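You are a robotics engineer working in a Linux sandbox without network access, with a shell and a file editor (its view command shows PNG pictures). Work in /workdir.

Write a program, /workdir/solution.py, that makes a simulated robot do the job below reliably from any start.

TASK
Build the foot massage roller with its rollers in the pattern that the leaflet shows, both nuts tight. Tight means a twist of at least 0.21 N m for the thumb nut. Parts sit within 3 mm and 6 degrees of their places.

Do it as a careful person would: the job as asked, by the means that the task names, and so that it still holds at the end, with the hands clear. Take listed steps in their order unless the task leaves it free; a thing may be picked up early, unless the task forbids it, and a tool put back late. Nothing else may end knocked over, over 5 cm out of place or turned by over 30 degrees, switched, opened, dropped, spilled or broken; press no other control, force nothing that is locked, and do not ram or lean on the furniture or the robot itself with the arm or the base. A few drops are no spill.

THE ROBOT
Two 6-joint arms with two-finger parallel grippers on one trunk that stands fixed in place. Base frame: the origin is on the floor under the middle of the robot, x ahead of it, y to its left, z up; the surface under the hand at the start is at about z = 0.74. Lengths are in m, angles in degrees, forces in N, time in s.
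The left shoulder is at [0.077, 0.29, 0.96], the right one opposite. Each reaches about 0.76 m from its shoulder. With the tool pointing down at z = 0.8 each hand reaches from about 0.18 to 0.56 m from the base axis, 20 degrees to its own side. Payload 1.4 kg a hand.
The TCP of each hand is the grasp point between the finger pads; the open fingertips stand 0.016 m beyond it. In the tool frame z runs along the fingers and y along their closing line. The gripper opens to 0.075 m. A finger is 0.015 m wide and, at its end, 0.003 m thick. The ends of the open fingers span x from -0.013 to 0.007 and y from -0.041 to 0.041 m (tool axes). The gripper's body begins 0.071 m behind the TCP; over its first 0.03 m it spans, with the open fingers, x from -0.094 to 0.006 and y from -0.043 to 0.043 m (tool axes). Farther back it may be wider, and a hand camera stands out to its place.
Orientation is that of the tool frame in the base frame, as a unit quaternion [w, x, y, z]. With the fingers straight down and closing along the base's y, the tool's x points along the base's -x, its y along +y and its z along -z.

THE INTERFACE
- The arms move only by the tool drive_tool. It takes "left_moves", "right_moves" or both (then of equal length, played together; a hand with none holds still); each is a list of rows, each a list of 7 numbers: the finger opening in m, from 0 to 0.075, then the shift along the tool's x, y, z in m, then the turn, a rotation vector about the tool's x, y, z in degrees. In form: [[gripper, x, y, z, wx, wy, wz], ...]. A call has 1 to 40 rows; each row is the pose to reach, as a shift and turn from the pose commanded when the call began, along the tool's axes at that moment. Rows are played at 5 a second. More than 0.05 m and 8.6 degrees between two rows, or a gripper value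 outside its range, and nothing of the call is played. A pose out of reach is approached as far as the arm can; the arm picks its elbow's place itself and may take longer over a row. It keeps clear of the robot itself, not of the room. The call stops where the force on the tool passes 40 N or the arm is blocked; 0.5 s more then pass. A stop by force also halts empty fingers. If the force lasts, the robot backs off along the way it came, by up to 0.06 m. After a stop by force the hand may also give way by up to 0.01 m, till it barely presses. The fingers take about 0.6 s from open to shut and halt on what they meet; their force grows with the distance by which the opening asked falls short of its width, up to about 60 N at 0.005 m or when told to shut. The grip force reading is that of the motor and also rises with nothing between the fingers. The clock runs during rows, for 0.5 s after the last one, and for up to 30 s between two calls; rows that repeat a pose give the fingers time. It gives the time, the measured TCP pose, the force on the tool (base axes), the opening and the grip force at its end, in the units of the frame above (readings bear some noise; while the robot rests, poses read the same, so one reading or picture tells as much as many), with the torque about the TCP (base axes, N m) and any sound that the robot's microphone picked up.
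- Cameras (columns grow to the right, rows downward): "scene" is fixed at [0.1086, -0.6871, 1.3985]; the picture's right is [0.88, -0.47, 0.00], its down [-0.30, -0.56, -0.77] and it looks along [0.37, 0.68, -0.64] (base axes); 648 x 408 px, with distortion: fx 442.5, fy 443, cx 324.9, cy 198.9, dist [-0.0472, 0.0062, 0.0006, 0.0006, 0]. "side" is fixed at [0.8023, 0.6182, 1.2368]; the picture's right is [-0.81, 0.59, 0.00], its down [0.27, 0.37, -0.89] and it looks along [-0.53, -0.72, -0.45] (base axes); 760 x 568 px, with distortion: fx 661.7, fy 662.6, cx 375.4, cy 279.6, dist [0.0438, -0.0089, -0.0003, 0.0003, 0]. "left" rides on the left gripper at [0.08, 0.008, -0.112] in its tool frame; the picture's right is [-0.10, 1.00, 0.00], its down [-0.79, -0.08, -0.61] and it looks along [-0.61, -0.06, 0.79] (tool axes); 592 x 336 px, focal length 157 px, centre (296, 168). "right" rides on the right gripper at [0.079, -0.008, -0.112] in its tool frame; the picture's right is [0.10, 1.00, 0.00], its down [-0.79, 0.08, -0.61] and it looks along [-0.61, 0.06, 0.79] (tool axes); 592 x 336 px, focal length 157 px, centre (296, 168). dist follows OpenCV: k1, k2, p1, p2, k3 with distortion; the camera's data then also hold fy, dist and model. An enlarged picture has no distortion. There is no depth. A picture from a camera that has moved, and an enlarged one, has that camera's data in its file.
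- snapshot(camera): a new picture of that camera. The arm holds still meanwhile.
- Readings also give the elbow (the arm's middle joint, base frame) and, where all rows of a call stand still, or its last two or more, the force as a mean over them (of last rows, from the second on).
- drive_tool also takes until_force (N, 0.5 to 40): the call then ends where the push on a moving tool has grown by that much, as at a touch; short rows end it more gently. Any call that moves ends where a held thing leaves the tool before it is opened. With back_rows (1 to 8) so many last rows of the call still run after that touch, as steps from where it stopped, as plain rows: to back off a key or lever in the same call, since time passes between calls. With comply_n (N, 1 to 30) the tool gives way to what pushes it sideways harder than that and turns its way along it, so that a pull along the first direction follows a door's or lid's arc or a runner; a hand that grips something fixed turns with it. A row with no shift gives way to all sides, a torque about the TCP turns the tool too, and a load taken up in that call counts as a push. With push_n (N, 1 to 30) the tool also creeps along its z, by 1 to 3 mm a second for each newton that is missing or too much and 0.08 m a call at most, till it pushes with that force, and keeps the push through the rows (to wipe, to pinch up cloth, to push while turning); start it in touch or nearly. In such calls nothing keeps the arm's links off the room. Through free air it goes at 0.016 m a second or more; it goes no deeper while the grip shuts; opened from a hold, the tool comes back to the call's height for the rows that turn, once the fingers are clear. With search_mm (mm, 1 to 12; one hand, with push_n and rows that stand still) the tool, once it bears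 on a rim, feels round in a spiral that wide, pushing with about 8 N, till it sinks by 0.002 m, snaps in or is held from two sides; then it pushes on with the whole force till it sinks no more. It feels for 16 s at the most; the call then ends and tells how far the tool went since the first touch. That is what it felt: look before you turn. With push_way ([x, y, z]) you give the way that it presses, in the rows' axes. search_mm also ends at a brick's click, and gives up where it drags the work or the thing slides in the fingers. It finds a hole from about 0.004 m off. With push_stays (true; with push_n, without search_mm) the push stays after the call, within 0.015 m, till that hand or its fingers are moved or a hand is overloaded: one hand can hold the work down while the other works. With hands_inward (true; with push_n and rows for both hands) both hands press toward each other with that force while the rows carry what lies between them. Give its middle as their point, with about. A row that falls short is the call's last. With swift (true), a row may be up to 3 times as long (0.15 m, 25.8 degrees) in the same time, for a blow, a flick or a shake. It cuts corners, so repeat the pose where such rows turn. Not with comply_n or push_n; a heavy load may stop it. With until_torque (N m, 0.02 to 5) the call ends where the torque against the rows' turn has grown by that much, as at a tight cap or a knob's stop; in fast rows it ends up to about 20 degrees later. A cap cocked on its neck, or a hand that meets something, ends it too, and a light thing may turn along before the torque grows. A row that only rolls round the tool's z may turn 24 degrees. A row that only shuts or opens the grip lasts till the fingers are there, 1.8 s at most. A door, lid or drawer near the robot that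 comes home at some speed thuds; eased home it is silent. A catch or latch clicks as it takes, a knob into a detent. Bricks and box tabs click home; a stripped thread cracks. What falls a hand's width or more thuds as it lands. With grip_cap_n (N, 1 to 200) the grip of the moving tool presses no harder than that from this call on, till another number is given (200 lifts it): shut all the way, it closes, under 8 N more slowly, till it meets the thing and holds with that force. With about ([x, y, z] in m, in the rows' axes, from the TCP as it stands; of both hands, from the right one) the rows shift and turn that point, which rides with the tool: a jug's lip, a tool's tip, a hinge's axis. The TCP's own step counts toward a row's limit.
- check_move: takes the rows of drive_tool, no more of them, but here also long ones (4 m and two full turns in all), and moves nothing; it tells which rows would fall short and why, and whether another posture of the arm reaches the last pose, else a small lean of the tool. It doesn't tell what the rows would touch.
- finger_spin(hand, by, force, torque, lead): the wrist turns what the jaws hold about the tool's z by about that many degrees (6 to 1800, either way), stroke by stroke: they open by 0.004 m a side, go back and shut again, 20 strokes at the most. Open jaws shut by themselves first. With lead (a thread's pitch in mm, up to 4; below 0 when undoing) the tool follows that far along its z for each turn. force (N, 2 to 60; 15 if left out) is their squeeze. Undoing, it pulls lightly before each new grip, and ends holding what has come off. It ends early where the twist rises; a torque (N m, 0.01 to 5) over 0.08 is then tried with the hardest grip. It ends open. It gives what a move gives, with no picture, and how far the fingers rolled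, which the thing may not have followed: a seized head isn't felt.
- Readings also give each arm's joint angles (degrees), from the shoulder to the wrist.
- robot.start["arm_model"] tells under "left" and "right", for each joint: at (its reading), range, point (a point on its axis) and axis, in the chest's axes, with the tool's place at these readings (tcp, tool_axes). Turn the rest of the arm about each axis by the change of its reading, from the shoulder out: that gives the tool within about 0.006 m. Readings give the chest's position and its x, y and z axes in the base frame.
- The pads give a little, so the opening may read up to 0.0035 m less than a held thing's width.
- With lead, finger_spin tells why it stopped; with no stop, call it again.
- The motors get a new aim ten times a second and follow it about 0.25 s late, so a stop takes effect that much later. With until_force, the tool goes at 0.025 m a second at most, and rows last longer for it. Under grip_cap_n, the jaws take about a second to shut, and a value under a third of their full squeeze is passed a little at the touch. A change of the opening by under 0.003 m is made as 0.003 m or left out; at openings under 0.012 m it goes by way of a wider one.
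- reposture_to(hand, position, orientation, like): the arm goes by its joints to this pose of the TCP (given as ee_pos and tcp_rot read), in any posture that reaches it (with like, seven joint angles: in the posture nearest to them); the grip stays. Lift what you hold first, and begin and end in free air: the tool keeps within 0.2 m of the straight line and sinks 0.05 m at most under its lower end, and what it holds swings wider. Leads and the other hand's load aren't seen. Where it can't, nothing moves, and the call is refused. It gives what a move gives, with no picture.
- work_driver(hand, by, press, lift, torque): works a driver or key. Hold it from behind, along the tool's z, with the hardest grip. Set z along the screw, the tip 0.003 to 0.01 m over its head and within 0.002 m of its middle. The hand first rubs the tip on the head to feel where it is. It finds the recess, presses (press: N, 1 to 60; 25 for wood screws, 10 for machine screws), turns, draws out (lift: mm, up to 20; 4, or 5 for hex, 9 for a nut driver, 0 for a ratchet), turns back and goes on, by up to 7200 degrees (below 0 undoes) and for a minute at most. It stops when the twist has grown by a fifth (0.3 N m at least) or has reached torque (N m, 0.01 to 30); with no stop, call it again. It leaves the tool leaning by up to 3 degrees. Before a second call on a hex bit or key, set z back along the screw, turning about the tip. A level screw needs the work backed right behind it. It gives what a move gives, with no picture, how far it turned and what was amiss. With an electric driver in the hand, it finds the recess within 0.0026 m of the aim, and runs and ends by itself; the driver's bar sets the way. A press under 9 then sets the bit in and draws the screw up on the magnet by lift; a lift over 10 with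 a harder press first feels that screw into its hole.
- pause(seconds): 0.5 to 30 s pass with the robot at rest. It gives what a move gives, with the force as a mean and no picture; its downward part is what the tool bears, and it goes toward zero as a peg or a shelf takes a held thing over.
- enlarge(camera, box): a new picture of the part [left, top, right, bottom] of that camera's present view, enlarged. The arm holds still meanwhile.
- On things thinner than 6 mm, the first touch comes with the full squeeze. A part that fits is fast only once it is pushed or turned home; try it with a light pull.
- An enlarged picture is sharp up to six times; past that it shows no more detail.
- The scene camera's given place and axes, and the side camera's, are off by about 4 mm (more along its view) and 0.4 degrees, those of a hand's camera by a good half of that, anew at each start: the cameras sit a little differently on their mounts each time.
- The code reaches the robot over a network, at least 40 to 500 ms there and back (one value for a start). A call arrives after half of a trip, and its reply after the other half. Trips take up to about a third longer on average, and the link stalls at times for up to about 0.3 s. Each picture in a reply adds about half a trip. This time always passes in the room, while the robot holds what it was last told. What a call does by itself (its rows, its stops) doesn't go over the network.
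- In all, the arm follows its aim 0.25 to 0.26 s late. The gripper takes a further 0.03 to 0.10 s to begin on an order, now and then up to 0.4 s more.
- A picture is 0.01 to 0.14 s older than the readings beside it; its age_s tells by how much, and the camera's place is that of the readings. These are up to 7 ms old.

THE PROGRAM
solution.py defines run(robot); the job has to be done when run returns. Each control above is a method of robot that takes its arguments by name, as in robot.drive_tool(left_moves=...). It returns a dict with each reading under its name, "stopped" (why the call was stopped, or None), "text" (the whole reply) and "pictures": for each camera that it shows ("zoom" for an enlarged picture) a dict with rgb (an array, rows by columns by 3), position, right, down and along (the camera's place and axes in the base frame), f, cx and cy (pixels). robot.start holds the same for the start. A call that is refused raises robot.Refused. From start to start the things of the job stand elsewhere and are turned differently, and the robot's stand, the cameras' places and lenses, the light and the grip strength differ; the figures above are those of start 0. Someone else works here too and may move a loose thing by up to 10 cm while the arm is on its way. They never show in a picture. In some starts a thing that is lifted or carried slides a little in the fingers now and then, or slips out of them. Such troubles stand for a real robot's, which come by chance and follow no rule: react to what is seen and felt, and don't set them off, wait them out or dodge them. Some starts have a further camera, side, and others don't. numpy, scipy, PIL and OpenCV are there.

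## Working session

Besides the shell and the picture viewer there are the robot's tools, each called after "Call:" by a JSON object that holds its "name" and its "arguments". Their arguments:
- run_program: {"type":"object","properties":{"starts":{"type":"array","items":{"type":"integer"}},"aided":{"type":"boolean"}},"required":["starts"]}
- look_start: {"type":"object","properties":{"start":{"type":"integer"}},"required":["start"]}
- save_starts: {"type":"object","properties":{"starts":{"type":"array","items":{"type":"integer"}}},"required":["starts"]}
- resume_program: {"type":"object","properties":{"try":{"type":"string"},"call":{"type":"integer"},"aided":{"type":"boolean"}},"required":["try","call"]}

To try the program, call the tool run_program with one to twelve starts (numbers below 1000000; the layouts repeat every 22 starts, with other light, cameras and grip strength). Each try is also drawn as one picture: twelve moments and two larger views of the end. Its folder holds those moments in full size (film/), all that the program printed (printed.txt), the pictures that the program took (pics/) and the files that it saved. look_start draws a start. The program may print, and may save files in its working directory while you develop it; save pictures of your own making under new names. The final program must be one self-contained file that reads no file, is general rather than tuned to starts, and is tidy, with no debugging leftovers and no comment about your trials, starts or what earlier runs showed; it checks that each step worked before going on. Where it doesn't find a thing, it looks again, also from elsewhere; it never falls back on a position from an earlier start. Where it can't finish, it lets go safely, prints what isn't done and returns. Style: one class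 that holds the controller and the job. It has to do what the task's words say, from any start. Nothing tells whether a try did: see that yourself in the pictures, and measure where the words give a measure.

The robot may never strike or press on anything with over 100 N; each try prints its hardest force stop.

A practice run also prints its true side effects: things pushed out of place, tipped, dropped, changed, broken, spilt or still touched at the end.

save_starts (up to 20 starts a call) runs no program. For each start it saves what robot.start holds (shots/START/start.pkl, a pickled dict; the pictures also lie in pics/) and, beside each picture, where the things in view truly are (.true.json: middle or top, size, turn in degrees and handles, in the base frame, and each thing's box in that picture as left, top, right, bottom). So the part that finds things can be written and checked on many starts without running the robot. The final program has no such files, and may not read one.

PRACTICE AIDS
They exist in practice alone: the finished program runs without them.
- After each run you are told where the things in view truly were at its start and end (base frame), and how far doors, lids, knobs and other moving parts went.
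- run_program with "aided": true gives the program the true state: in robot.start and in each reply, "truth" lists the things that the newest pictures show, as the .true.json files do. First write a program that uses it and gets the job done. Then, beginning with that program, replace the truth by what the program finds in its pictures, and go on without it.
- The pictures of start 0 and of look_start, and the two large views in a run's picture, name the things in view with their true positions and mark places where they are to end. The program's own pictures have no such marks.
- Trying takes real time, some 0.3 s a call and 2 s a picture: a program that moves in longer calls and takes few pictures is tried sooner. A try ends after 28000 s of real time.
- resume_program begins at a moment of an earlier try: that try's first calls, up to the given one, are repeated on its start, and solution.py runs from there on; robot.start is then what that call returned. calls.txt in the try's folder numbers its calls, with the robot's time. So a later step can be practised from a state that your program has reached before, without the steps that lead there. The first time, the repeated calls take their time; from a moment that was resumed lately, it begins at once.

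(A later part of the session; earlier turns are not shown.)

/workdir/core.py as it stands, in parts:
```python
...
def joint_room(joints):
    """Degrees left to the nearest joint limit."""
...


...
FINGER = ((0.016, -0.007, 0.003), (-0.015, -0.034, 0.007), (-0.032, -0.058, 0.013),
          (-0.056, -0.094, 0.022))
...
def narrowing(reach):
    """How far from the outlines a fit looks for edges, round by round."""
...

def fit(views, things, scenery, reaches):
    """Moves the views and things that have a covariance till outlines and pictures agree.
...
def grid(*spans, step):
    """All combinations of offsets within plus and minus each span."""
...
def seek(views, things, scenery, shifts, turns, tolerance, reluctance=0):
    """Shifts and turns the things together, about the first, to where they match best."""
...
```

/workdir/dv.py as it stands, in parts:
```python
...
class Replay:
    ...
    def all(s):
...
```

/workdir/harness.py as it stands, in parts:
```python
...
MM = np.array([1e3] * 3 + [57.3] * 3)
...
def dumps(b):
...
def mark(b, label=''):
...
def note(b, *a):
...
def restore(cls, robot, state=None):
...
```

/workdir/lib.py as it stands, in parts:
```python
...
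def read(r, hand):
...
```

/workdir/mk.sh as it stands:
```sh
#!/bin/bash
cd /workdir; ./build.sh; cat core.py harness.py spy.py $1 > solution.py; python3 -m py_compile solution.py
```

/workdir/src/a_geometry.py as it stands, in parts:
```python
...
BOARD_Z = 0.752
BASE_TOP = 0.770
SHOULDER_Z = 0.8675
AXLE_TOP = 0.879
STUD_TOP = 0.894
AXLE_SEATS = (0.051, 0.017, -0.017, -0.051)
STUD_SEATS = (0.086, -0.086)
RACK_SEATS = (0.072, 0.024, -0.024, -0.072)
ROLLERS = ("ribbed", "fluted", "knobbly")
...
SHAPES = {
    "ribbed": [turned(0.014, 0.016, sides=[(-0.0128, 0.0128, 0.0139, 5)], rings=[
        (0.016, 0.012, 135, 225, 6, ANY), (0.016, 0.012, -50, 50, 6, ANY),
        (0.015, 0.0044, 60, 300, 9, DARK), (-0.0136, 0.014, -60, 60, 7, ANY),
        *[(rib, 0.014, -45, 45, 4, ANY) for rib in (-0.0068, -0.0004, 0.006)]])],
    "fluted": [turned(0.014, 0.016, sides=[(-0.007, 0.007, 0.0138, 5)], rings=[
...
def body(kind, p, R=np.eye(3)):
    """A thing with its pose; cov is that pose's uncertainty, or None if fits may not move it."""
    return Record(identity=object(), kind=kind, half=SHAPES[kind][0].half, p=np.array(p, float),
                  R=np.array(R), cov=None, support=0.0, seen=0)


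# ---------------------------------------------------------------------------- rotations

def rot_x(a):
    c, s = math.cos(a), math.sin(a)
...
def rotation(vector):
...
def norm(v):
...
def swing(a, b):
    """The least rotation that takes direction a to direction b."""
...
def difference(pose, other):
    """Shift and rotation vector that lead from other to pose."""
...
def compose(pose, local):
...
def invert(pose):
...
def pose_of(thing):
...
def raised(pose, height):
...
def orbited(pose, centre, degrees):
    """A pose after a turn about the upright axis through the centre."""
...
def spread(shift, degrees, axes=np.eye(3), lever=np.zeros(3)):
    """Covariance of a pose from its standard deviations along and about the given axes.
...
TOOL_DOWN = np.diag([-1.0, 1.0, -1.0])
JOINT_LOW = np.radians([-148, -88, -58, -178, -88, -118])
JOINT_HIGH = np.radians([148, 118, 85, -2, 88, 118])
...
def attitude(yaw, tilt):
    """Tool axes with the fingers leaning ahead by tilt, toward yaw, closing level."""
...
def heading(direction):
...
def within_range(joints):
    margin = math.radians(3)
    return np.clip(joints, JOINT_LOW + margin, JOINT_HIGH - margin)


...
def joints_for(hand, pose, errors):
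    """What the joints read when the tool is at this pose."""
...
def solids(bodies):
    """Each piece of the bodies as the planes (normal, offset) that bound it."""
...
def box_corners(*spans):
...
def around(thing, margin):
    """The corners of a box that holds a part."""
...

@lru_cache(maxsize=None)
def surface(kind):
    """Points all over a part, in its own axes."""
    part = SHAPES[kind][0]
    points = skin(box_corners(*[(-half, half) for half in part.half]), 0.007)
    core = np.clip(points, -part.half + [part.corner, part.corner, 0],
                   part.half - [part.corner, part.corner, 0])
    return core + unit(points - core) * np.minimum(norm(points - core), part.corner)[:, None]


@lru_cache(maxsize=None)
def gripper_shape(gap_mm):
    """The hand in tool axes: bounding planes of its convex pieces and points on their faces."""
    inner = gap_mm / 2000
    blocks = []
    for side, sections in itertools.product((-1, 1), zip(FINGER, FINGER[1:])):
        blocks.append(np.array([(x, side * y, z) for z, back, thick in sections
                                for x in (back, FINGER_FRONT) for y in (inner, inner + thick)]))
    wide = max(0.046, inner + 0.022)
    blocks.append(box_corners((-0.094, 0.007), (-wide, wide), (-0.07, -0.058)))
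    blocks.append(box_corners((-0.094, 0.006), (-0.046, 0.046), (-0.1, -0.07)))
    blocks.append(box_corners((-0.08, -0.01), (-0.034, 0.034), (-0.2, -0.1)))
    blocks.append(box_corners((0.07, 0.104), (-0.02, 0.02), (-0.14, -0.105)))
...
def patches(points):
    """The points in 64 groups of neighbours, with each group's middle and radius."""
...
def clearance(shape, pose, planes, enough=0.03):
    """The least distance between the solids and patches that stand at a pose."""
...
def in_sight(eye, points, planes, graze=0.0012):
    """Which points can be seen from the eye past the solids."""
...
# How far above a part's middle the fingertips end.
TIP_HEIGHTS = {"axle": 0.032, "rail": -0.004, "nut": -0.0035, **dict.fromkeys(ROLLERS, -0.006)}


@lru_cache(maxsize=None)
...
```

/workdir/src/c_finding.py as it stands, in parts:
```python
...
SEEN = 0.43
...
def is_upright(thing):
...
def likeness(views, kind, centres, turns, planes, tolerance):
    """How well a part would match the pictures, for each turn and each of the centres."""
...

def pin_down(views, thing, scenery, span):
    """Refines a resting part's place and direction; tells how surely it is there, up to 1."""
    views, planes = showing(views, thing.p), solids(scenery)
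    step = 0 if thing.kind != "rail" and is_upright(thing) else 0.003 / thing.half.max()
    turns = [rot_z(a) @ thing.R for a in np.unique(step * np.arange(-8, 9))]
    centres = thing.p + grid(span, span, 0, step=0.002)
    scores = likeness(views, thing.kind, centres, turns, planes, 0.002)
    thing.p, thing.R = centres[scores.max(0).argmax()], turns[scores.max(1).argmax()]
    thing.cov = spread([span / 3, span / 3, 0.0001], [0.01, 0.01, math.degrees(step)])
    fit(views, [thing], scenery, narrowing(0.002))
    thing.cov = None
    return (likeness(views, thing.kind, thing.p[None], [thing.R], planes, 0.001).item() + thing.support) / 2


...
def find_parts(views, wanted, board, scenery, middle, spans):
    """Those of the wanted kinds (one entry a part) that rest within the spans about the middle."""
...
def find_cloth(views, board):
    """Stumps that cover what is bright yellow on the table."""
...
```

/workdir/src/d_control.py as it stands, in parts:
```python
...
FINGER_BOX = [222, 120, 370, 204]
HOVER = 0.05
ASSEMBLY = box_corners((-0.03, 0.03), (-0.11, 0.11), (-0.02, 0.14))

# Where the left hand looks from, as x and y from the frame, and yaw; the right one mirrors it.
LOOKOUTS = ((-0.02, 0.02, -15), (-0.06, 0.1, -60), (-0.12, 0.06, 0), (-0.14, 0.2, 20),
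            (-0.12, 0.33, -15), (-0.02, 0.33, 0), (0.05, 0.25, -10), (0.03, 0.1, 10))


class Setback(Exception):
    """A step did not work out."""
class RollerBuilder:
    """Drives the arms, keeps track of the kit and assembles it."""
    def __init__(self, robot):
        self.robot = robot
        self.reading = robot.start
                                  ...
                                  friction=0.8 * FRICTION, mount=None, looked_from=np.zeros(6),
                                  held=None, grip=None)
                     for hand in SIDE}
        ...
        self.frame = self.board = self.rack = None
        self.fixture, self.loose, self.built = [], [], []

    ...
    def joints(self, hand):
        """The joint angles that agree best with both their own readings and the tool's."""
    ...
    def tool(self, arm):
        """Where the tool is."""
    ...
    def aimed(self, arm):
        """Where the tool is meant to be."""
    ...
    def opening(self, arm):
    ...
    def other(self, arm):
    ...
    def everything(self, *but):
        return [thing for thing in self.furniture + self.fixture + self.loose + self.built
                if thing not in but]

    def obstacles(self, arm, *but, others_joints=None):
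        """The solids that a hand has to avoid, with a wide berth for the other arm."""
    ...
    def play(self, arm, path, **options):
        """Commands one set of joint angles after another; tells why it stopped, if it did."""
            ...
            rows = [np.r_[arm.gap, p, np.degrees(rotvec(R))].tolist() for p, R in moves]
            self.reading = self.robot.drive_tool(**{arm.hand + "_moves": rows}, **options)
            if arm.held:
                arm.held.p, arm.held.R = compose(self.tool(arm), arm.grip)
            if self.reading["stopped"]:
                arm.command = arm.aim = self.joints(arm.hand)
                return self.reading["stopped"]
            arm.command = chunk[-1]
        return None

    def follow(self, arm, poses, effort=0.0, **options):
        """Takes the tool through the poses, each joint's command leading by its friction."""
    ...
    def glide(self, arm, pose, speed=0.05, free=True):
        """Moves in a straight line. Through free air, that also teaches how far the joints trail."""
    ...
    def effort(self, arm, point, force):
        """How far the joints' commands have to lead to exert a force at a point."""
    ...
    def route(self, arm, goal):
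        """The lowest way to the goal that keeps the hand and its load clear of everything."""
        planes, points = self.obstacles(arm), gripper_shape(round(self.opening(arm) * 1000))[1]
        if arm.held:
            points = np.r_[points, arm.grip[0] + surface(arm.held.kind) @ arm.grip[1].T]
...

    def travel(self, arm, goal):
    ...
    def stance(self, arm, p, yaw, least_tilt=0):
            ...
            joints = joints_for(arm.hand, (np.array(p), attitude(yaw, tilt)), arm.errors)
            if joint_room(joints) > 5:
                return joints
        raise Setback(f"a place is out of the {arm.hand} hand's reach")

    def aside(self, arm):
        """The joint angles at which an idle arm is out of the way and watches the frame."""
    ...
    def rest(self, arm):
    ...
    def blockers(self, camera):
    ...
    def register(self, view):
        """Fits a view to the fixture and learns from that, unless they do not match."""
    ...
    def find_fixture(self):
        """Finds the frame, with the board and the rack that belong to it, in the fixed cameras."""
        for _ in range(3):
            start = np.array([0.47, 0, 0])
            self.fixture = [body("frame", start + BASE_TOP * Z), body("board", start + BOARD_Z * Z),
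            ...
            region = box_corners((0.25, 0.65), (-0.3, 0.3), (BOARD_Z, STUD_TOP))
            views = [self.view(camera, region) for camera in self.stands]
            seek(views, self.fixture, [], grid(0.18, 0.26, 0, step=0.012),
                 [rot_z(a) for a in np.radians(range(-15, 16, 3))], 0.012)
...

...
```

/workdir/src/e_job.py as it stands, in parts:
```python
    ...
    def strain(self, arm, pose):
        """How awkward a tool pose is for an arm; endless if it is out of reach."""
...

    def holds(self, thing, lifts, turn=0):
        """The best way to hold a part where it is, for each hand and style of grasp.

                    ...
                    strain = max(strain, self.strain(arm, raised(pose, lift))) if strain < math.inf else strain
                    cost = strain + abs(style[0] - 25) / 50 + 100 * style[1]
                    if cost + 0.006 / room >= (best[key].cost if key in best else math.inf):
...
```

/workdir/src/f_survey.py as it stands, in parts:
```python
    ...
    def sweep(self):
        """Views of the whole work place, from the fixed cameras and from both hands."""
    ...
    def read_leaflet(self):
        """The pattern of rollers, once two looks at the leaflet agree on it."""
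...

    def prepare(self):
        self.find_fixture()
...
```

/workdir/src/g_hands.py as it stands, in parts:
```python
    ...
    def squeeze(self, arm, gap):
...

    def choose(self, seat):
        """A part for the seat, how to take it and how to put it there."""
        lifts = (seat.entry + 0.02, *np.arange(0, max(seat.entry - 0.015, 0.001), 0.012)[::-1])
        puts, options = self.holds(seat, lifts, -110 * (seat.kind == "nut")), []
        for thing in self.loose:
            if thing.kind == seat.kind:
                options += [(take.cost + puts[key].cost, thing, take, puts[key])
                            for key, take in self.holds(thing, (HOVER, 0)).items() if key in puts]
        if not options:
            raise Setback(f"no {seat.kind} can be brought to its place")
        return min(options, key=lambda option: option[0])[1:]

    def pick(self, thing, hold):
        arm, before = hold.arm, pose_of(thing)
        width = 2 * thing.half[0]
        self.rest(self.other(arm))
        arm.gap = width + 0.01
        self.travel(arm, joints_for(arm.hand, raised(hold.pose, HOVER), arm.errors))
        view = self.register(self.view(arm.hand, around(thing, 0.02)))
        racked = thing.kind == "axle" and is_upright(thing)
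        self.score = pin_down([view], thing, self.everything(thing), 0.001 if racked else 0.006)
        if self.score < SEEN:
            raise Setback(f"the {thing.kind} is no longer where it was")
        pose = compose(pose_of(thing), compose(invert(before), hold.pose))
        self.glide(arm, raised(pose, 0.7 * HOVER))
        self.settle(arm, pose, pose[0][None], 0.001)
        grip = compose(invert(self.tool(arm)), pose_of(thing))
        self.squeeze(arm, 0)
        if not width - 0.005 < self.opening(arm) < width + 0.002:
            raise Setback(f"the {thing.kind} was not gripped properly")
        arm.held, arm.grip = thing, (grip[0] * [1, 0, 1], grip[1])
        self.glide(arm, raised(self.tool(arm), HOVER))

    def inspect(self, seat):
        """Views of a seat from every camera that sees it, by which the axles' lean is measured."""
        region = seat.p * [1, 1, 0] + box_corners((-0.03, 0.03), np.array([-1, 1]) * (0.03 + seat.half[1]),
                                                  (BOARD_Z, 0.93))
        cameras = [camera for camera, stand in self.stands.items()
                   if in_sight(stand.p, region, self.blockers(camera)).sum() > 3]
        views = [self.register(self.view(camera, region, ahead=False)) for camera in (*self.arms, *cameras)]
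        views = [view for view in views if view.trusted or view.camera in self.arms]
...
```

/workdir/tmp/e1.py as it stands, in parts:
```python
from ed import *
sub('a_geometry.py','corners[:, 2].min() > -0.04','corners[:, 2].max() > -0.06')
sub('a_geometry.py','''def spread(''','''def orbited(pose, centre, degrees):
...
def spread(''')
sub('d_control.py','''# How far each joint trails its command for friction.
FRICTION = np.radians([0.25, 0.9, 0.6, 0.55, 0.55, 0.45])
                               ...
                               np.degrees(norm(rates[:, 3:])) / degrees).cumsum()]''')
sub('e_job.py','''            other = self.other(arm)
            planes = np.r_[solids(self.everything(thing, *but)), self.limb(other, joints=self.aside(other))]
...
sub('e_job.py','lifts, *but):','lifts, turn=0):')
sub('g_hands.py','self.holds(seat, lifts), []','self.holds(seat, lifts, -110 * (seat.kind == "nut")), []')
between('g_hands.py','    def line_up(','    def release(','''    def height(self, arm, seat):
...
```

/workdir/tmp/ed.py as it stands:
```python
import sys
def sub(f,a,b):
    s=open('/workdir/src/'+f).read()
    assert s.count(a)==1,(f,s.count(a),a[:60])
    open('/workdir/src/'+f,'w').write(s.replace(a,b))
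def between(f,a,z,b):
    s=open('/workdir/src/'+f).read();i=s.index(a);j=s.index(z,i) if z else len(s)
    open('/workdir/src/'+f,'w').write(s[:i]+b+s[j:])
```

```bash
cd /workdir && cat > tmp/e2.py <<'E'
from ed import *
sub('a_geometry.py','[-148, -88, -58,','[-148, -88, -66,')
sub('a_geometry.py','''    margin = math.radians(3)
    return np.clip(joints, JOINT_LOW + margin, JOINT_HIGH - margin)
''','''    """The nearest joint angles in range, the shoulder making up for a more bent elbow."""
    margin = math.radians(3)
    clipped = np.clip(joints, JOINT_LOW + margin, JOINT_HIGH - margin)
    clipped[1] -= (clipped[2] - joints[2]) / 2
    return clipped
''')
sub('a_geometry.py','''BASE_TOP = 0.770
''','''AXLE_FOOT = 0.755
BASE_TOP = 0.770
''')
sub('a_geometry.py','''STUD_TOP = 0.894
''','''RAIL_TOP = 0.8835
STUD_TOP = 0.894
ROLLER_LENGTH = 0.032
''')
between('a_geometry.py','@lru_cache(maxsize=None)\ndef pinch',None,'''@lru_cache(maxsize=None)
def pinch(kind, spin, tilt, depth=0.008, back=0.0):
    """The tool's pose in the axes of a part that it holds across its axis.

    That axis crosses the fingers at the tool z given by depth, unless they grip farther back.
    """
    R, lean = attitude(spin, tilt), math.radians(tilt)
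    height = TIP_HEIGHTS[kind] + 0.01 * max(math.sin(lean), 0) + (0.016 - depth) * math.cos(lean)
    return height * Z - R @ [-0.003, 0, depth] - back * np.cross(R[:, 1], Z), R


def grasps(thing):
    """The tool poses that take a part from above, each with its style: tilt, depth and back."""
    rail = thing.kind == "rail"
    for R, spin, *style in itertools.product(
            (thing.R, thing.R @ rot_x(math.pi)), (90, 270) if rail else range(0, 360, 10),
            range(-90, 81, 10), DEPTHS[thing.kind], (0, 0.035, 0.07) if rail else (0,)):
        if R[2, 2] > -0.7:
            pose = compose((thing.p, R), pinch(thing.kind, spin, *style))
            if pose[1][2, 2] < -0.15:
                yield tuple(style), pose
''')
sub('a_geometry.py','''**dict.fromkeys(ROLLERS, -0.006)}
''','''**dict.fromkeys(ROLLERS, -0.006)}
DEPTHS = {"axle": (0.008, 0.016), "rail": (0.008,), "nut": (0.008,), **dict.fromkeys(ROLLERS, (0.008, 0.012))}
''')
sub('a_geometry.py','cov=None, support=0.0, seen=0)','cov=None, support=0.0, seen=0, tried=[])')
sub('d_control.py','''            self.reading = self.robot.drive_tool(**{arm.hand + "_moves": rows}, **options)
            if arm.held:
                arm.held.p, arm.held.R = compose(self.tool(arm), arm.grip)
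            if self.reading["stopped"]:
                arm.command = arm.aim = self.joints(arm.hand)
                return self.reading["stopped"]
''','''            try:
                self.reading = self.robot.drive_tool(**{arm.hand + "_moves": rows}, **options)
            except self.robot.Refused as refusal:
                raise Setback(f"a move of the {arm.hand} arm was refused: {refusal}") from None
            if arm.held:
                arm.held.p, arm.held.R = compose(self.tool(arm), arm.grip)
            if self.reading["stopped"] or f"row {len(rows)}:" in self.reading["text"]:
                arm.command = arm.aim = self.joints(arm.hand)
                return self.reading["stopped"] or "its goal is out of reach"
''')
sub('d_control.py','''        planes, points = self.obstacles(arm), gripper_shape(round(self.opening(arm) * 1000))[1]
''','''        planes = self.obstacles(arm)
        points = gripper_shape(round(max(self.opening(arm), arm.gap) * 1000))[1]
''')
sub('d_control.py','''        for _ in range(3):
            start =''','''        for cameras in 2 * [list(self.stands), *([camera] for camera in self.stands)]:
            start =''')
sub('d_control.py','for camera in self.stands]\n            seek(','for camera in cameras]\n            seek(')
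sub('d_control.py','held=None, grip=None)','lead=np.zeros(6), held=None, grip=None, taken=None)')
sub('e_job.py','+ 100 * style[1]','+ 100 * style[1] + 10 * style[2]')
between('f_survey.py','    def prepare(',None,'''    def take_stock(self, views):
        """Checks that the loose parts are where they were and searches for the others."""
        wanted = [seat.kind for seat in self.seats if not seat.part]
        known, self.loose = self.loose, []
        for thing in known:
            scenery = self.everything() + [other for other in known if other is not thing]
            if thing.kind in wanted and pin_down(views, thing, scenery, 0.001) > SEEN:
                wanted.remove(thing.kind)
                self.loose.append(thing)
        found = find_parts(views, wanted, self.board, self.everything(), self.board.p, (0.26, 0.48))
        self.loose += found
        return len(found) == len(wanted)

    def prepare(self):
        """Finds the kit and lists its seats in the order of assembly."""
        self.find_fixture()
        views = self.sweep()
        axles = [self.seat("axle", y, AXLE_FOOT, BASE_TOP) for y in AXLE_SEATS]
        rollers = [self.seat(kind, y, BASE_TOP + layer * ROLLER_LENGTH, AXLE_TOP, axle)
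                   for layer, kinds in enumerate(self.read_leaflet())
                   for kind, y, axle in zip(kinds, AXLE_SEATS, axles)]
        self.seats = [*axles, *rollers, self.seat("rail", 0, SHOULDER_Z, STUD_TOP),
                      *[self.seat("nut", y, RAIL_TOP, STUD_TOP) for y in STUD_SEATS]]
        self.furniture += find_cloth(views, self.board)
        self.loose = [body("axle", self.rack.p + self.rack.R @ [0, y, 0.047]) for y in RACK_SEATS]
        if not self.take_stock(views):
            self.take_stock(self.sweep())

    def seat(self, kind, y, floor, peak, axle=None):
        """A place on the frame: the part rests on the floor and meets its counterpart at the peak."""
        p = self.frame.p + self.frame.R @ (y * Y)
        p[2] = floor + SHAPES[kind][0].half[2]
        return place(body(kind, p, self.frame.R), peak - floor, axle)
''')
sub('d_control.py','self.fixture, self.loose, self.built = [], [], []','self.fixture, self.loose, self.seats = [], [], []')
sub('d_control.py','''        return [thing for thing in self.furniture + self.fixture + self.loose + self.built
                if thing not in but]''','''        built = [seat.part for seat in self.seats if seat.part]
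        return [thing for thing in self.furniture + self.fixture + self.loose + built if thing not in but]''')
sub('a_geometry.py','''

# ---------------------------------------------------------------------------- rotations''','''

def place(thing, entry, axle=None):
    """The seat in which a part has this thing's pose, and which it enters so far above that."""
    seat = body(thing.kind, thing.p, thing.R)
    seat.entry, seat.axle, seat.part = entry, axle, None
    seat.approach = entry + (0.008 if thing.kind == "rail" else 0.015)
    return seat


# ---------------------------------------------------------------------------- rotations''')
between('g_hands.py','    def choose(',None,'''    def choose(self, seat):
        """A part for the seat, how to take it and how to put it there."""
        lifts = (seat.approach, *np.arange(0, seat.entry - 0.015 if seat.axle else 0.001, 0.012)[::-1])
        puts, options = self.holds(seat, lifts, -FIRST_STROKE * (seat.kind == "nut")), []
        for thing in self.loose:
            if thing.kind == seat.kind:
                options += [(take.cost + puts[key].cost + thing.tried.count(key), key, thing, take)
                            for key, take in self.holds(thing, (HOVER, 0)).items() if key in puts]
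        if not options:
            raise Setback(f"no {seat.kind} can be brought to its place")
        _, key, thing, take = min(options, key=lambda option: option[0])
        thing.tried.append(key)
        return thing, take, puts[key]

    def pick(self, thing, hold):
        arm, before = hold.arm, pose_of(thing)
        self.rest(self.other(arm))
        arm.gap = 2 * thing.half[0] + 0.01
        self.travel(arm, joints_for(arm.hand, raised(hold.pose, HOVER), arm.errors))
        view = self.register(self.view(arm.hand, around(thing, 0.02)))
        racked = thing.kind == "axle" and is_upright(thing)
        self.score = pin_down([view], thing, self.everything(thing), 0.001 if racked else 0.006)
        if self.score < SEEN:
            raise Setback(f"the {thing.kind} is no longer where it was")
        pose = compose(pose_of(thing), compose(invert(before), hold.pose))
        self.glide(arm, raised(pose, 0.7 * HOVER))
        self.settle(arm, pose, pose[0][None], 0.0012)
        grip = compose(invert(self.tool(arm)), pose_of(thing))
        self.squeeze(arm, 0)
        self.check_grip(arm, thing)
        arm.held, arm.grip = thing, (grip[0] * [1, 0, 1], grip[1])
        arm.taken = pose, place(thing, 2 * self.rack.half[2] * racked)
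        self.loose.remove(thing)
        self.glide(arm, raised(self.tool(arm), HOVER))

    def grips(self, arm, thing):
        return -0.005 < self.opening(arm) - 2 * thing.half[0] < 0.002

    def check_grip(self, arm, thing):
        if not self.grips(arm, thing):
            raise Setback(f"the {thing.kind} is not between the fingers")

    def inspect(self, seat):
        """Views of a seat from every camera that sees it, by which the axles' lean is measured."""
        region = seat.p * [1, 1, 0] + box_corners((-0.03, 0.03), np.array([-1, 1]) * (0.03 + seat.half[1]),
                                                  (BOARD_Z, 0.93))
        cameras = [camera for camera, stand in self.stands.items()
                   if in_sight(stand.p, region, self.blockers(camera)).sum() > 3]
        views = [self.register(self.view(camera, region, ahead=False)) for camera in (*self.arms, *cameras)]
        views = [view for view in views if view.trusted or view.camera in self.arms]
        axles = [each for each in self.seats if each.kind == "axle" and each.part]
        for axle in axles:
            axle.part.p, axle.part.R = pose_of(axle)
            axle.part.cov = spread(0.0001, [0.9, 0.9, 0], lever=0.054 * Z)
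        if axles:
            fit(views, [axle.part for axle in axles], self.everything(), narrowing(0.0025))
        return views

    def measure_grip(self, arm, views):
        """Finds how the held part sits between the fingers."""
        held, (p, R) = arm.held, self.tool(arm)
        self.check_grip(arm, held)
        seek(views, [held], self.everything(held), grid(0.01, 0.0015, 0.01, step=0.0015) @ R.T,
             [rotation(a * R[:, 1]) for a in np.radians(np.arange(-12, 13, 1.5))], 0.0015, 8)
        held.cov = spread(0.002, [2, 2, 2 * (held.kind == "rail")], held.R)
        fit(views, [held], self.everything(), narrowing(0.0018))
        arm.grip = compose(invert((p, R)), pose_of(held))

    def tool_for(self, arm, seat, lift):
        """The tool pose that brings the held part in line with its seat, so far above it."""
        turn = np.eye(3)
        for k in (1, 2) if seat.kind == "rail" else (2,):
            axis = turn @ arm.held.R[:, k]
            turn = swing(axis * np.sign(axis @ seat.R[:, k]), seat.R[:, k]) @ turn
        return compose((seat.p + lift * seat.R[:, 2], turn @ arm.held.R), invert(arm.grip))

    def height(self, arm, seat):
        return (arm.held.p - seat.p) @ seat.R[:, 2]

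    def line_up(self, arm, seat):
        """Brings the held part right over its seat, by what the cameras see of both."""
        lift = seat.entry + 0.004
        for _ in range(4):
            self.measure_grip(arm, self.inspect(seat))
            if seat.axle:
                p, R = pose_of(seat.axle.part)
                seat.p, seat.R = p + (seat.p - p)[2] * R[:, 2], R
            mouths = seat.p + np.array([(0, y, lift - seat.half[2])
                                        for y in (STUD_SEATS if seat.kind == "rail" else (0,))]) @ seat.R.T
            goal = self.tool_for(arm, seat, lift)
            miss = self.miss(arm, goal, mouths)
            if miss > 0.0012:
                self.settle(arm, goal, mouths, 0.0012)
            if miss < 0.004:
                return

    def lower(self, arm, seat, lift):
        """Lowers the held part along its seat's axis; tells if it got that far.

        A blocked arm pushes aslant, so a part that catches is eased in by a plumb push.
        """
        p, R = self.tool(arm)
        self.glide(arm, (p + (lift - self.height(arm, seat)) * seat.R[:, 2], R), 0.025, free=False)
        if self.height(arm, seat) > lift + 0.0035:
            push = self.joints(arm.hand) + self.effort(arm, arm.held.p - seat.half[2] * Z, -5 * Z)
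            stopped = self.play(arm, [push] * 3 + [arm.command] * 2)
            if stopped:
                raise Setback(f"the {arm.hand} hand was stopped: {stopped}")
        return self.height(arm, seat) < lift + 0.0035

    def slide_in(self, arm, seat, lift):
        """Lowers the held part step by step; tells if it is far enough in to be let go."""
        stops = [*np.arange(seat.entry - 0.009, lift, -0.025), lift]
        return (all(self.lower(arm, seat, stop) for stop in stops)
                or self.height(arm, seat) < (seat.entry - 0.014 if seat.axle else 0.005))

    def insert(self, arm, seat, pose, lift=0.0):
        """Puts the held part, which the tool has about there at this pose, into its seat."""
        self.travel(arm, joints_for(arm.hand, raised(pose, seat.approach), arm.errors))
        for _ in range(6):
            self.line_up(arm, seat)
            if self.start_thread(arm, seat) if seat.kind == "nut" else self.slide_in(arm, seat, lift):
                return self.release(arm, seat.approach - self.height(arm, seat))
            self.glide(arm, self.tool_for(arm, seat, seat.entry + 0.006))
        raise Setback(f"the {seat.kind} does not go into its place")

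    def release(self, arm, retreat):
        thing, arm.held = arm.held, None
        self.squeeze(arm, 2 * thing.half[0] + 0.008)
        self.glide(arm, raised(self.tool(arm), retreat), 0.1)

    def put_back(self, arm):
        """Returns the held part to where it was taken from."""
        pose, home = arm.taken
        if home.entry:
            self.insert(arm, home, pose)
        else:
            self.travel(arm, joints_for(arm.hand, raised(pose, HOVER), arm.errors))
            self.glide(arm, raised(self.tool(arm), 0.001 + (home.p - arm.held.p)[2]), free=False)
            self.release(arm, HOVER)

    # ------------------------------------------------------------------------ screwing

    def start_thread(self, arm, seat):
        """Sets the held nut on its stud and gives it a first turn; tells if it took."""
        self.lower(arm, seat, seat.entry - 0.008)
        start = self.tool_for(arm, seat, self.height(arm, seat))
        self.turn(arm, [orbited(start, seat.p, -degrees) for degrees in range(6, FIRST_STROKE, 6)],
                  self.effort(arm, arm.held.p, -3 * Z))
        self.measure_grip(arm, self.inspect(seat))
        return self.height(arm, seat) < seat.entry - 0.001 and norm((arm.held.p - seat.p)[:2]) < 0.0025

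    def turn(self, arm, poses, effort=0.0):
        """Turns a nut through the poses; tells if it resisted before the last one."""
        stopped = self.follow(arm, poses, effort, until_torque=0.2)
        if stopped and "torque" not in stopped:
            raise Setback(f"the {arm.hand} hand was stopped: {stopped}")
        return bool(stopped)

    def plan_stroke(self, seat):
        """The hand that turns the nut farthest in one go, and its poses for that, clockwise."""
        shape, options = patches(gripper_shape(round(NUT_GAP * 1000))[1]), []
        for arm, tilt in itertools.product(self.arms.values(), (20, 30, 40)):
            planes = self.obstacles(arm, seat.part, others_joints=self.aside(self.other(arm)))
            poses = [compose(raised(pose_of(seat), 0.001), pinch("nut", yaw, tilt)) for yaw in range(160, -161, -8)]
            free = [self.strain(arm, raised(pose, seat.approach)) < math.inf
                    and clearance(shape, pose, planes) > 0.003 for pose in poses]
            for is_free, run in itertools.groupby(zip(free, poses), key=lambda entry: entry[0]):
                stroke = [pose for _, pose in run]
                spare = max(len(stroke) - 22, 0) // 2
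                options.append((is_free * len(stroke), arm, stroke[spare:spare + 22]))
        length, arm, stroke = max(options, key=lambda option: option[0])
        if length < 7:
            raise Setback("there is no room to turn the nut")
        return arm, stroke

    def twist(self, arm, seat, degrees):
        """Turns a resisting nut on in small steps, by so many degrees at most; tells the twist felt."""
        start, most = self.tool(arm), 0.0
        for step in range(3, degrees, 3):
            if self.follow(arm, [orbited(start, seat.p, -step)]):
                break
            most = max(most, self.reading[arm.hand + "_wrist_torque"][2])
            if most > AMPLE_TWIST:
                break
        return most

    def tighten(self, seat):
        """Runs a started nut down, stroke by stroke, till it is tight on the rail."""
        arm, stroke = self.plan_stroke(seat)
        self.rest(self.other(arm))
        arm.gap, at = NUT_GAP, len(stroke) // 2
        self.travel(arm, joints_for(arm.hand, raised(stroke[at], seat.approach), arm.errors))
        self.confirm(seat)
        self.glide(arm, raised(stroke[at], (seat.part.p - seat.p)[2]))
        for _ in range(600 // len(stroke)):
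            lift = (seat.part.p - seat.p)[2]
            poses = [raised(pose, lift) for pose in stroke]
            if self.follow(arm, poses[at::-1]):
                raise Setback(f"the {arm.hand} hand was stopped on its way round the nut")
            self.squeeze(arm, 0)
            self.check_grip(arm, seat)
            press = self.effort(arm, seat.part.p, -3 * Z * (lift > seat.entry - 0.004))
            resisted = self.turn(arm, poses[1:], press)
            at = np.argmin([norm(difference(pose, self.tool(arm))[3:]) for pose in poses])
            felt = self.twist(arm, seat, min(8 * int(len(poses) - at), 45)) if resisted else 0
            self.squeeze(arm, NUT_GAP)
            self.confirm(seat)
            if felt > ENOUGH_TWIST and (seat.part.p - seat.p)[2] < 0.0015:
                self.glide(arm, raised(self.tool(arm), seat.approach))
                return
        raise Setback("the nut does not run down its stud")

    # ------------------------------------------------------------------------ the job

    def look_for_part(self, seat, views):
        """Notes whether a part sits in the seat; a nut may sit anywhere on its stud."""
        seat.part, thing = None, body(seat.kind, seat.p, seat.R)
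        scenery = self.everything()
        if seat.kind == "nut":
            seek(views, [thing], scenery, np.arange(0, seat.entry, 0.001)[:, None] * Z, [np.eye(3)], 0.0015)
        thing.cov = spread(0.001, [1, 1, seat.kind == "rail"])
        fit(views, [thing], scenery, narrowing(0.002))
        thing.cov = None
        self.score = certainty(views, thing, solids(scenery))
        self.found = thing
        off = (thing.p - seat.p) * [1, 1, seat.kind != "nut"]
        if self.score > SEEN and norm(off) < 0.0025:
            seat.part = thing

    def confirm(self, seat):
        self.look_for_part(seat, self.inspect(seat))
        if not seat.part:
            raise Setback(f"the {seat.kind} is not seen in its place")

    def free_hands(self):
        """Puts back what a hand holds, opens the fingers and withdraws the arms."""
        for arm in sorted(self.arms.values(), key=lambda arm: self.tool(arm)[0][2]):
            if arm.held and self.grips(arm, arm.held):
                self.put_back(arm)
            arm.held = None
            if not arm.gap:
                self.squeeze(arm, self.opening(arm) + 0.012)
            self.rest(arm)

    def mount(self, seat):
        """Fills a seat; after a setback, it first surveys everything anew."""
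        for attempt in range(ATTEMPTS):
            try:
                if attempt:
                    self.free_hands()
                    views = self.sweep()
                    self.look_for_part(seat, views)
                    self.take_stock(views)
                if not seat.part:
                    thing, take, put = self.choose(seat)
                    self.pick(thing, take)
                    self.insert(put.arm, seat, put.pose, put.lift)
                    self.confirm(seat)
                if seat.kind == "nut":
                    self.tighten(seat)
                return
            except Setback as setback:
                self.report(setback)
        raise Setback(f"{ATTEMPTS} attempts with the {seat.kind} have failed")

    def report(self, setback):
        print(f"Setback: {setback}.")
''')
sub('d_control.py','''        built = [seat.part for seat in self.seats if seat.part]
        return [thing for thing in self.furniture + self.fixture + self.loose + built if thing not in but]''','''        parts = [*self.loose, *(seat.part for seat in self.seats), *(arm.held for arm in self.arms.values())]
        return [thing for thing in self.furniture + self.fixture + parts if thing and thing not in but]''')
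sub('d_control.py','''HOVER = 0.05
''','''HOVER = 0.05
ATTEMPTS = 6
NUT_GAP = 0.044
FIRST_STROKE = 90

# Twists in N m as the wrist reads them, which includes up to 0.1 of its own friction.
ENOUGH_TWIST = 0.36
AMPLE_TWIST = 0.46
''')
sub('c_finding.py','''    return (likeness(views, thing.kind, thing.p[None], [thing.R], planes, 0.001).item() + thing.support) / 2
''','''    return certainty(views, thing, planes)
''')
sub('c_finding.py','''def pin_down(''','''def certainty(views, thing, planes):
    """How surely a part is where it has just been fitted, up to 1."""
    return (likeness(views, thing.kind, thing.p[None], [thing.R], planes, 0.001).item() + thing.support) / 2


def pin_down(''')
E
cd tmp && python3 e2.py && cd .. && cat > spy.py <<'E'

def feel(b, arm, seat, *more):
    h = arm.hand
    note(b, *more, 'off', (arm.held.p - seat.p) * 1e3 if arm.held else '', 'lag', difference(b.tool(arm), b.aimed(arm)) * MM, b.reading[h + '_wrist_force'], b.opening(arm) * 1e3)
class B(RollerBuilder):
    def choose(b, seat):
        r = thing, take, put = super().choose(seat)
        note(b, 'choose', b.seats.index(seat), thing.kind, 'up' if is_upright(thing) else 'LYING', (thing.p - b.frame.p), take.arm.hand, take.style, take.cost, put.cost, put.lift, round(heading(put.pose[1][:, 1]) - 90)); return r
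    def pick(b, thing, hold):
        p = pose_of(thing); b.score = 0
        try: super().pick(thing, hold)
        finally: note(b, 'pick', b.score, b.opening(hold.arm) * 1e3, difference(pose_of(hold.arm.taken[1]), p) * MM if hold.arm.held else '')
        mark(b, 'held')
    def measure_grip(b, arm, views):
        t = arm.held; p = pose_of(t); super().measure_grip(arm, views); b.views = views
        note(b, ' seen', [v.camera[:2] + '?' * (not v.trusted) for v in views], difference(pose_of(t), p) * MM, t.seen, t.support)
    def line_up(b, arm, seat):
        super().line_up(arm, seat)
        if seat.axle and seat.entry > .05: RollerBuilder.look_for_part(b, seat, b.views); note(b, ' empty', b.score, b.found.support); seat.part = None
        if seat.kind == 'rail': note(b, ' leans', *[(s.part.p + .062 * s.part.R[:, 2] - s.p)[:2] * 1e3 for s in b.seats[:4] if s.part])
    def settle(b, arm, pose, points, tol):
        n = b.robot.n; m = b.miss(arm, pose, points); super().settle(arm, pose, points, tol); note(b, ' settle', m * 1e3, b.robot.n - n, b.miss(arm, pose, points) * 1e3)
    def lower(b, arm, seat, lift):
        n = b.robot.n; r = super().lower(arm, seat, lift); feel(b, arm, seat, ' lower', lift * 1e3, r, 'pushed' * (b.robot.n - n > 1)); return r
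    def look_for_part(b, seat, views):
        super().look_for_part(seat, views); t = b.found
        note(b, 'part', seat.kind, bool(seat.part), b.score, t.support, t.seen, difference(pose_of(t), pose_of(seat)) * MM)
    def take_stock(b, views):
        r = super().take_stock(views); note(b, 'stock', r, len(b.loose), sum(not s.part for s in b.seats)); return r
    def twist(b, arm, seat, d):
        n = b.robot.n; r = super().twist(arm, seat, d); note(b, 'twist', d, b.robot.n - n, r); return r
    def plan_stroke(b, seat):
        r = super().plan_stroke(seat); note(b, 'stroke', r[0].hand, len(r[1]), round(math.degrees(math.acos(-r[1][0][1][2, 2])))); return r
    def report(b, e): note(b, 'SETBACK', e); mark(b, 'setback')
    def mount(b, seat): mark(b, b.seats.index(seat)); super().mount(seat)
E
cat > x3.py <<'E'

ATTEMPTS = 3
def main(robot):
    b = B(robot); b.prepare(); note(b, ''.join(s.kind[0] for s in b.seats), b.frame.p * 1e3, list(b.stands))
    for seat in b.seats: b.mount(seat)
    b.free_hands(); mark(b, 'DONE'); print('DONE')
E
./mk.sh x3.py; cat > tmp/p2.py <<'E'
from dv import *
exec(open('harness.py').read());exec(open('spy.py').read())
R=Replay('019_start18');R.truth=[];type(R).n=property(lambda s:s.i)
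b=B(R);b.prepare()
for seat in b.seats:
    t0=time.time();thing,take,put=b.choose(seat);b.loose.remove(thing);seat.part=body(seat.kind,seat.p,seat.R)
    if seat.kind=='nut': b.plan_stroke(seat)
    NOTES[-1]+=' %.1fs'%(time.time()-t0)
print('\n'.join(NOTES))
E
./py tmp/p2.py
```

```text
Traceback (most recent call last):
  File "/workdir/tmp/p2.py", line 4, in <module>
    b=B(R);b.prepare()
           ~~~~~~~~~^^
  File "/workdir/core.py", line 1312, in prepare
    views = self.sweep()
  File "/workdir/core.py", line 1270, in sweep
    self.look_from(arm, middle + [x, side * y, 0.2], side * yaw, 20 * (k < 2))
    ~~~~~~~~~~~~~~^^^^^^^^^^^^^^^^^^^^^^^^^^^^^^^^^^^^^^^^^^^^^^^^^^^^^^^^^^^^
  File "/workdir/core.py", line 1262, in look_from
    self.travel(arm, self.stance(arm, p, yaw, least_tilt))
    ~~~~~~~~~~~^^^^^^^^^^^^^^^^^^^^^^^^^^^^^^^^^^^^^^^^^^^
  File "/workdir/core.py", line 1110, in travel
    raise Setback(f"the {arm.hand} arm fell short of its goal")
core.Setback: the left arm fell short of its goal
```

```bash
cd /workdir && sed -i 's/^b=B(R);b.prepare()/b=B(R);JOINT_LOW[2]=math.radians(-58);b.prepare();JOINT_LOW[2]=math.radians(-66)/' tmp/p2.py && ./py tmp/p2.py
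```

```text
Traceback (most recent call last):
  File "/workdir/tmp/p2.py", line 6, in <module>
    t0=time.time();thing,take,put=b.choose(seat);b.loose.remove(thing);seat.part=body(seat.kind,seat.p,seat.R)
                                  ~~~~~~~~^^^^^^
  File "<string>", line 7, in choose
  File "/workdir/core.py", line 1356, in choose
    raise Setback(f"no {seat.kind} can be brought to its place")
core.Setback: no fluted can be brought to its place
```

```bash
cd /workdir && cat > tmp/p2.py <<'E'
from dv import *
import os
exec(open('harness.py').read());exec(open('spy.py').read())
run=sys.argv[1]
R=Replay(run);R.truth=[];type(R).n=property(lambda s:s.i)
f=f'tmp/S{run}.pkl'
if not os.path.exists(f):
    b=B(R);JOINT_LOW[2]=math.radians(-58);b.prepare();JOINT_LOW[2]=math.radians(-66);open(f,'wb').write(dumps(b))
b=restore(B,R,open(f,'rb').read())
for seat in b.seats:
    t0=time.time()
    try: thing,take,put=b.choose(seat)
    except Setback as e:
        for thing in [t for t in b.loose if t.kind==seat.kind]:
            note(b,'FAIL',thing.kind,thing.p*1e3,is_upright(thing),[(k[0][0],k[1][0]) for k in b.holds(thing,(HOVER,0))])
    b.loose.remove(thing);seat.part=body(seat.kind,seat.p,seat.R)
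    if seat.kind=='nut': b.plan_stroke(seat)
    NOTES[-1]+=' %.1fs'%(time.time()-t0)
print('\n'.join(n.split(' ',2)[2] for n in NOTES))
E
./py tmp/p2.py 019_start18
```

```text
stock True 19 19
choose 0 axle up [ 0.08 -0.29  0.04] right (40, 0.008, 0) 1.72 1.98 0.00 40 0.6s
choose 1 axle up [ 0.08 -0.25  0.04] right (40, 0.008, 0) 1.71 1.94 0.00 50 0.5s
choose 2 axle up [ 0.08 -0.2   0.04] right (40, 0.008, 0) 1.71 1.95 0.00 30 0.4s
choose 3 axle up [ 0.08 -0.15  0.04] right (40, 0.008, 0) 1.67 2.12 0.00 10 0.3s
choose 4 ribbed up [-0.1   0.24 -0.  ] left (40, 0.008, 0) 2.06 5.44 0.06 -80 1.2s
choose 5 fluted up [ 0.02  0.27 -0.  ] left (40, 0.008, 0) 2.06 5.01 0.05 -80 1.2s
choose 6 fluted up [-0.14 -0.18 -0.  ] left (40, 0.008, 0) 2.08 4.85 0.05 -80 1.0s
choose 7 ribbed up [ 0.07  0.32 -0.  ] left (40, 0.008, 0) 2.11 5.39 0.04 -70 1.0s
choose 8 knobbly up [-0.08  0.16 -0.  ] left (40, 0.008, 0) 2.07 4.10 0.02 -80 1.2s
choose 9 knobbly up [-0.08  0.31 -0.  ] left (40, 0.008, 0) 2.07 3.84 0.02 -80 0.9s
choose 10 knobbly up [-0.03 -0.28 -0.  ] right (40, 0.008, 0) 2.08 3.99 0.02 80 0.8s
choose 11 knobbly LYING [-0.16  0.36 -0.02] left (50, 0.008, 0) 3.75 4.64 0.04 -10 0.5s
choose 12 ribbed LYING [-0.18  0.27 -0.02] left (70, 0.008, 0) 3.48 3.60 0.00 0 0.7s
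choose 13 fluted up [ 0.   -0.17 -0.  ] right (50, 0.008, 0) 2.43 2.82 0.00 80 0.7s
FAIL fluted [606.1  -89.22 768.1 ] True [] 0.7s
choose 15 ribbed LYING [-0.2   0.15 -0.02] left (70, 0.008, 0) 3.51 4.77 0.02 -20 0.5s
choose 16 rail up [-0.11 -0.01 -0.01] left (50, 0.008, 0) 3.92 3.23 0.00 -90 0.1s
choose 17 nut up [-0.15 -0.26 -0.01] left (50, 0.008, 0) 3.62 3.97 0.00 20
stroke left 18 40 0.5s
choose 18 nut up [-0.   -0.22 -0.01] right (30, 0.008, 0) 2.99 3.72 0.00 70
stroke right 16 40 0.3s
```

```bash
cd /workdir && cat > tmp/p3.py <<'E'
from dv import *
exec(open('harness.py').read());exec(open('spy.py').read())
run=sys.argv[1]
R=Replay(run);R.truth=[];type(R).n=property(lambda s:s.i)
b=restore(B,R,open(f'tmp/S{run}.pkl','rb').read())
P=gripper_shape(54)[1]
for t in b.loose:
    if t.kind in('rail','nut'):
        for k,h in b.holds(t,(HOVER,0)).items():
            if k[1][0]>=40 and not k[1][2]: print(t.kind,k,(h.pose[0]+P@h.pose[1].T)[:,2].min(),h.pose[1][:,2],h.cost)
print(FINGER)
E
./py tmp/p3.py 019_start18
```

```text
rail ('left', (40, 0.008, 0)) 0.7559620699799435 [-0.   -0.64 -0.77] 4.801787149528554
rail ('right', (40, 0.008, 0)) 0.7559614828368729 [ 0.    0.64 -0.77] 3.562304514451492
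rail ('right', (50, 0.008, 0)) 0.7559617414895458 [ 0.    0.77 -0.64] 4.39894812155508
nut ('left', (50, 0.008, 0)) 0.7554810214900965 [ 0.66 -0.38 -0.64] 4.35228637272126
nut ('right', (40, 0.008, 0)) 0.7554810174097358 [ 0.63  0.11 -0.77] 3.1947465201063614
nut ('right', (50, 0.008, 0)) 0.7554810053856504 [ 0.59  0.49 -0.64] 3.5913940971630485
nut ('left', (50, 0.008, 0)) 0.7554614949230649 [-0.   -0.77 -0.64] 3.623099305381661
nut ('right', (40, 0.008, 0)) 0.7554615491992966 [ 0.63  0.11 -0.77] 3.3357654065476887
nut ('right', (50, 0.008, 0)) 0.7554615197035688 [ 0.75 -0.13 -0.64] 3.861488155636698
((0.016, -0.007, 0.003), (-0.015, -0.034, 0.007), (-0.032, -0.058, 0.013), (-0.056, -0.094, 0.022))
```

```bash
cd /workdir && cat > tmp/p3.py <<'E'
from dv import *
exec(open('harness.py').read());exec(open('spy.py').read())
run=sys.argv[1]
R=Replay(run);R.truth=[];type(R).n=property(lambda s:s.i)
b=restore(B,R,open(f'tmp/S{run}.pkl','rb').read())
t=min(b.loose,key=lambda t:norm(t.p-[.606,-.089,.768]))
b.loose=[x for x in b.loose if x.kind in('nut','rail')]
for arm in b.arms.values():
    pl=b.obstacles(arm,t,others_joints=b.aside(b.other(arm)))
    for tilt in (30,40,50):
        o=[]
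        for yaw in range(-90,100,10):
            P=compose((t.p,np.eye(3)),pinch(t.kind,yaw,tilt))
            if b.strain(arm,raised(P,.04))<99: o.append('%d:%.0f/%.0f'%(yaw,*[1e3*clearance(patches(gripper_shape(g)[1]),P,pl) for g in (38,33)]))
        print(arm.hand,tilt,*o)
E
./py tmp/p3.py 019_start18
```

```text
left 30
left 40
left 50 -60:-5/-5 -50:-6/-6 -40:-4/-4 -30:-5/-5 -20:-5/-5 -10:-4/-4
right 30 -20:-1/-1 -10:-2/-2 0:-3/-3 10:-5/-5 20:-6/-6 30:-2/-0 40:-2/0 50:-3/-1 60:-4/-4 70:-3/-2
right 40 -40:-2/-2 -30:-2/-2 -20:-1/-1 -10:-2/-2 0:-6/-6 10:-4/-4 20:-6/-6 30:-2/-0 40:-2/-0 50:-3/-2 60:-6/-4 70:-3/-2 80:-1/-1
right 50 -40:-4/-4 -30:-5/-5 -20:-5/-5 -10:-4/-4 0:-6/-6 10:-5/-5 20:-6/-6 30:-2/-0 40:-2/-0 50:-4/-2 60:-6/-4 70:-4/-4 80:-4/-4
```

```bash
cd /workdir && cat > tmp/e3.py <<'E'
from ed import *
between('e_job.py','    def holds(',None,'''    def holds(self, thing, lifts, turn=0, slack=SLACK):
        """The best way to hold a part where it is, for each hand and style of grasp.

        The hand comes down through the lifts; it has to get to the second and may stop short of
        any later one, at a cost. It must be able to turn round the part by so many degrees.
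        Fingers that open by less than the usual slack may brush past things.
        """
        best, gap = {}, 2 * thing.half[0] + slack
        shape = patches(gripper_shape(round(1000 * gap))[1])
        for arm in self.arms.values():
            planes = self.obstacles(arm, thing, others_joints=self.aside(self.other(arm)))
            planes[..., 3] += 0.7 * (SLACK - slack)
            options = [(max(self.strain(arm, raised(orbited(pose, thing.p, degrees), lifts[0]))
                            for degrees in {0, turn}), style, pose) for style, pose in grasps(thing)]
            for strain, style, pose in sorted(options, key=lambda option: option[0]):
                key, room = (arm.hand, style), 0.03
                for lift in lifts:
                    strain = max(strain, self.strain(arm, raised(pose, lift))) if strain < math.inf else strain
                    cost = strain + abs(style[0] - 25) / 50 + 100 * style[1] + 10 * style[2]
                    if cost + 0.006 / room >= (best[key].cost if key in best else math.inf):
                        break
                    room = clearance(shape, raised(pose, lift), planes, room)
                    if room < 0.002:
                        break
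                    cost += 0.006 / room + lift / 0.025
                    if lift < lifts[0] and (key not in best or cost < best[key].cost):
                        best[key] = Record(arm=arm, style=style, pose=pose, lift=lift, gap=gap, cost=cost)
        return best
''')
sub('d_control.py','HOVER = 0.05\n','HOVER = 0.05\nSLACK = 0.01\n')
between('g_hands.py','        puts, options = ','    def pick(','''        puts = self.holds(seat, lifts, -FIRST_STROKE * (seat.kind == "nut"))
        for slack in (SLACK, SLACK / 2):
            options = [(take.cost + puts[key].cost + thing.tried.count(key), key, thing, take)
                       for thing in self.loose if thing.kind == seat.kind
                       for key, take in self.holds(thing, (HOVER, 0), slack=slack).items() if key in puts]
            if options:
                _, key, thing, take = min(options, key=lambda option: option[0])
                thing.tried.append(key)
                return thing, take, puts[key]
        raise Setback(f"no {seat.kind} can be brought to its place")

''')
sub('g_hands.py','arm.gap = 2 * thing.half[0] + 0.01','arm.gap = hold.gap')
sub('d_control.py','if joint_room(joints) > 5:\n                return joints','if joint_room(joints) > 5 and joints[2] > math.radians(-53):\n                return joints')
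E
cd tmp && python3 e3.py && cd .. && ./mk.sh x3.py && sed -i 's/JOINT_LOW\[2\]=math.radians(-..);//g' tmp/p2.py && ./py tmp/p2.py 019_start18 | tail -7
```

```text
choose 14 fluted up [ 0.06 -0.11 -0.  ] right (40, 0.008, 0) 3.29 2.95 0.00 80 0.6s
choose 15 ribbed LYING [-0.2   0.15 -0.02] left (70, 0.008, 0) 3.51 4.77 0.02 -20 0.5s
choose 16 rail up [-0.11 -0.01 -0.01] left (50, 0.008, 0) 3.92 3.23 0.00 -90 0.1s
choose 17 nut up [-0.15 -0.26 -0.01] left (50, 0.008, 0) 3.62 3.97 0.00 20
stroke left 18 40 0.4s
choose 18 nut up [-0.   -0.22 -0.01] right (30, 0.008, 0) 2.99 3.72 0.00 70
stroke right 16 40 0.2s
```

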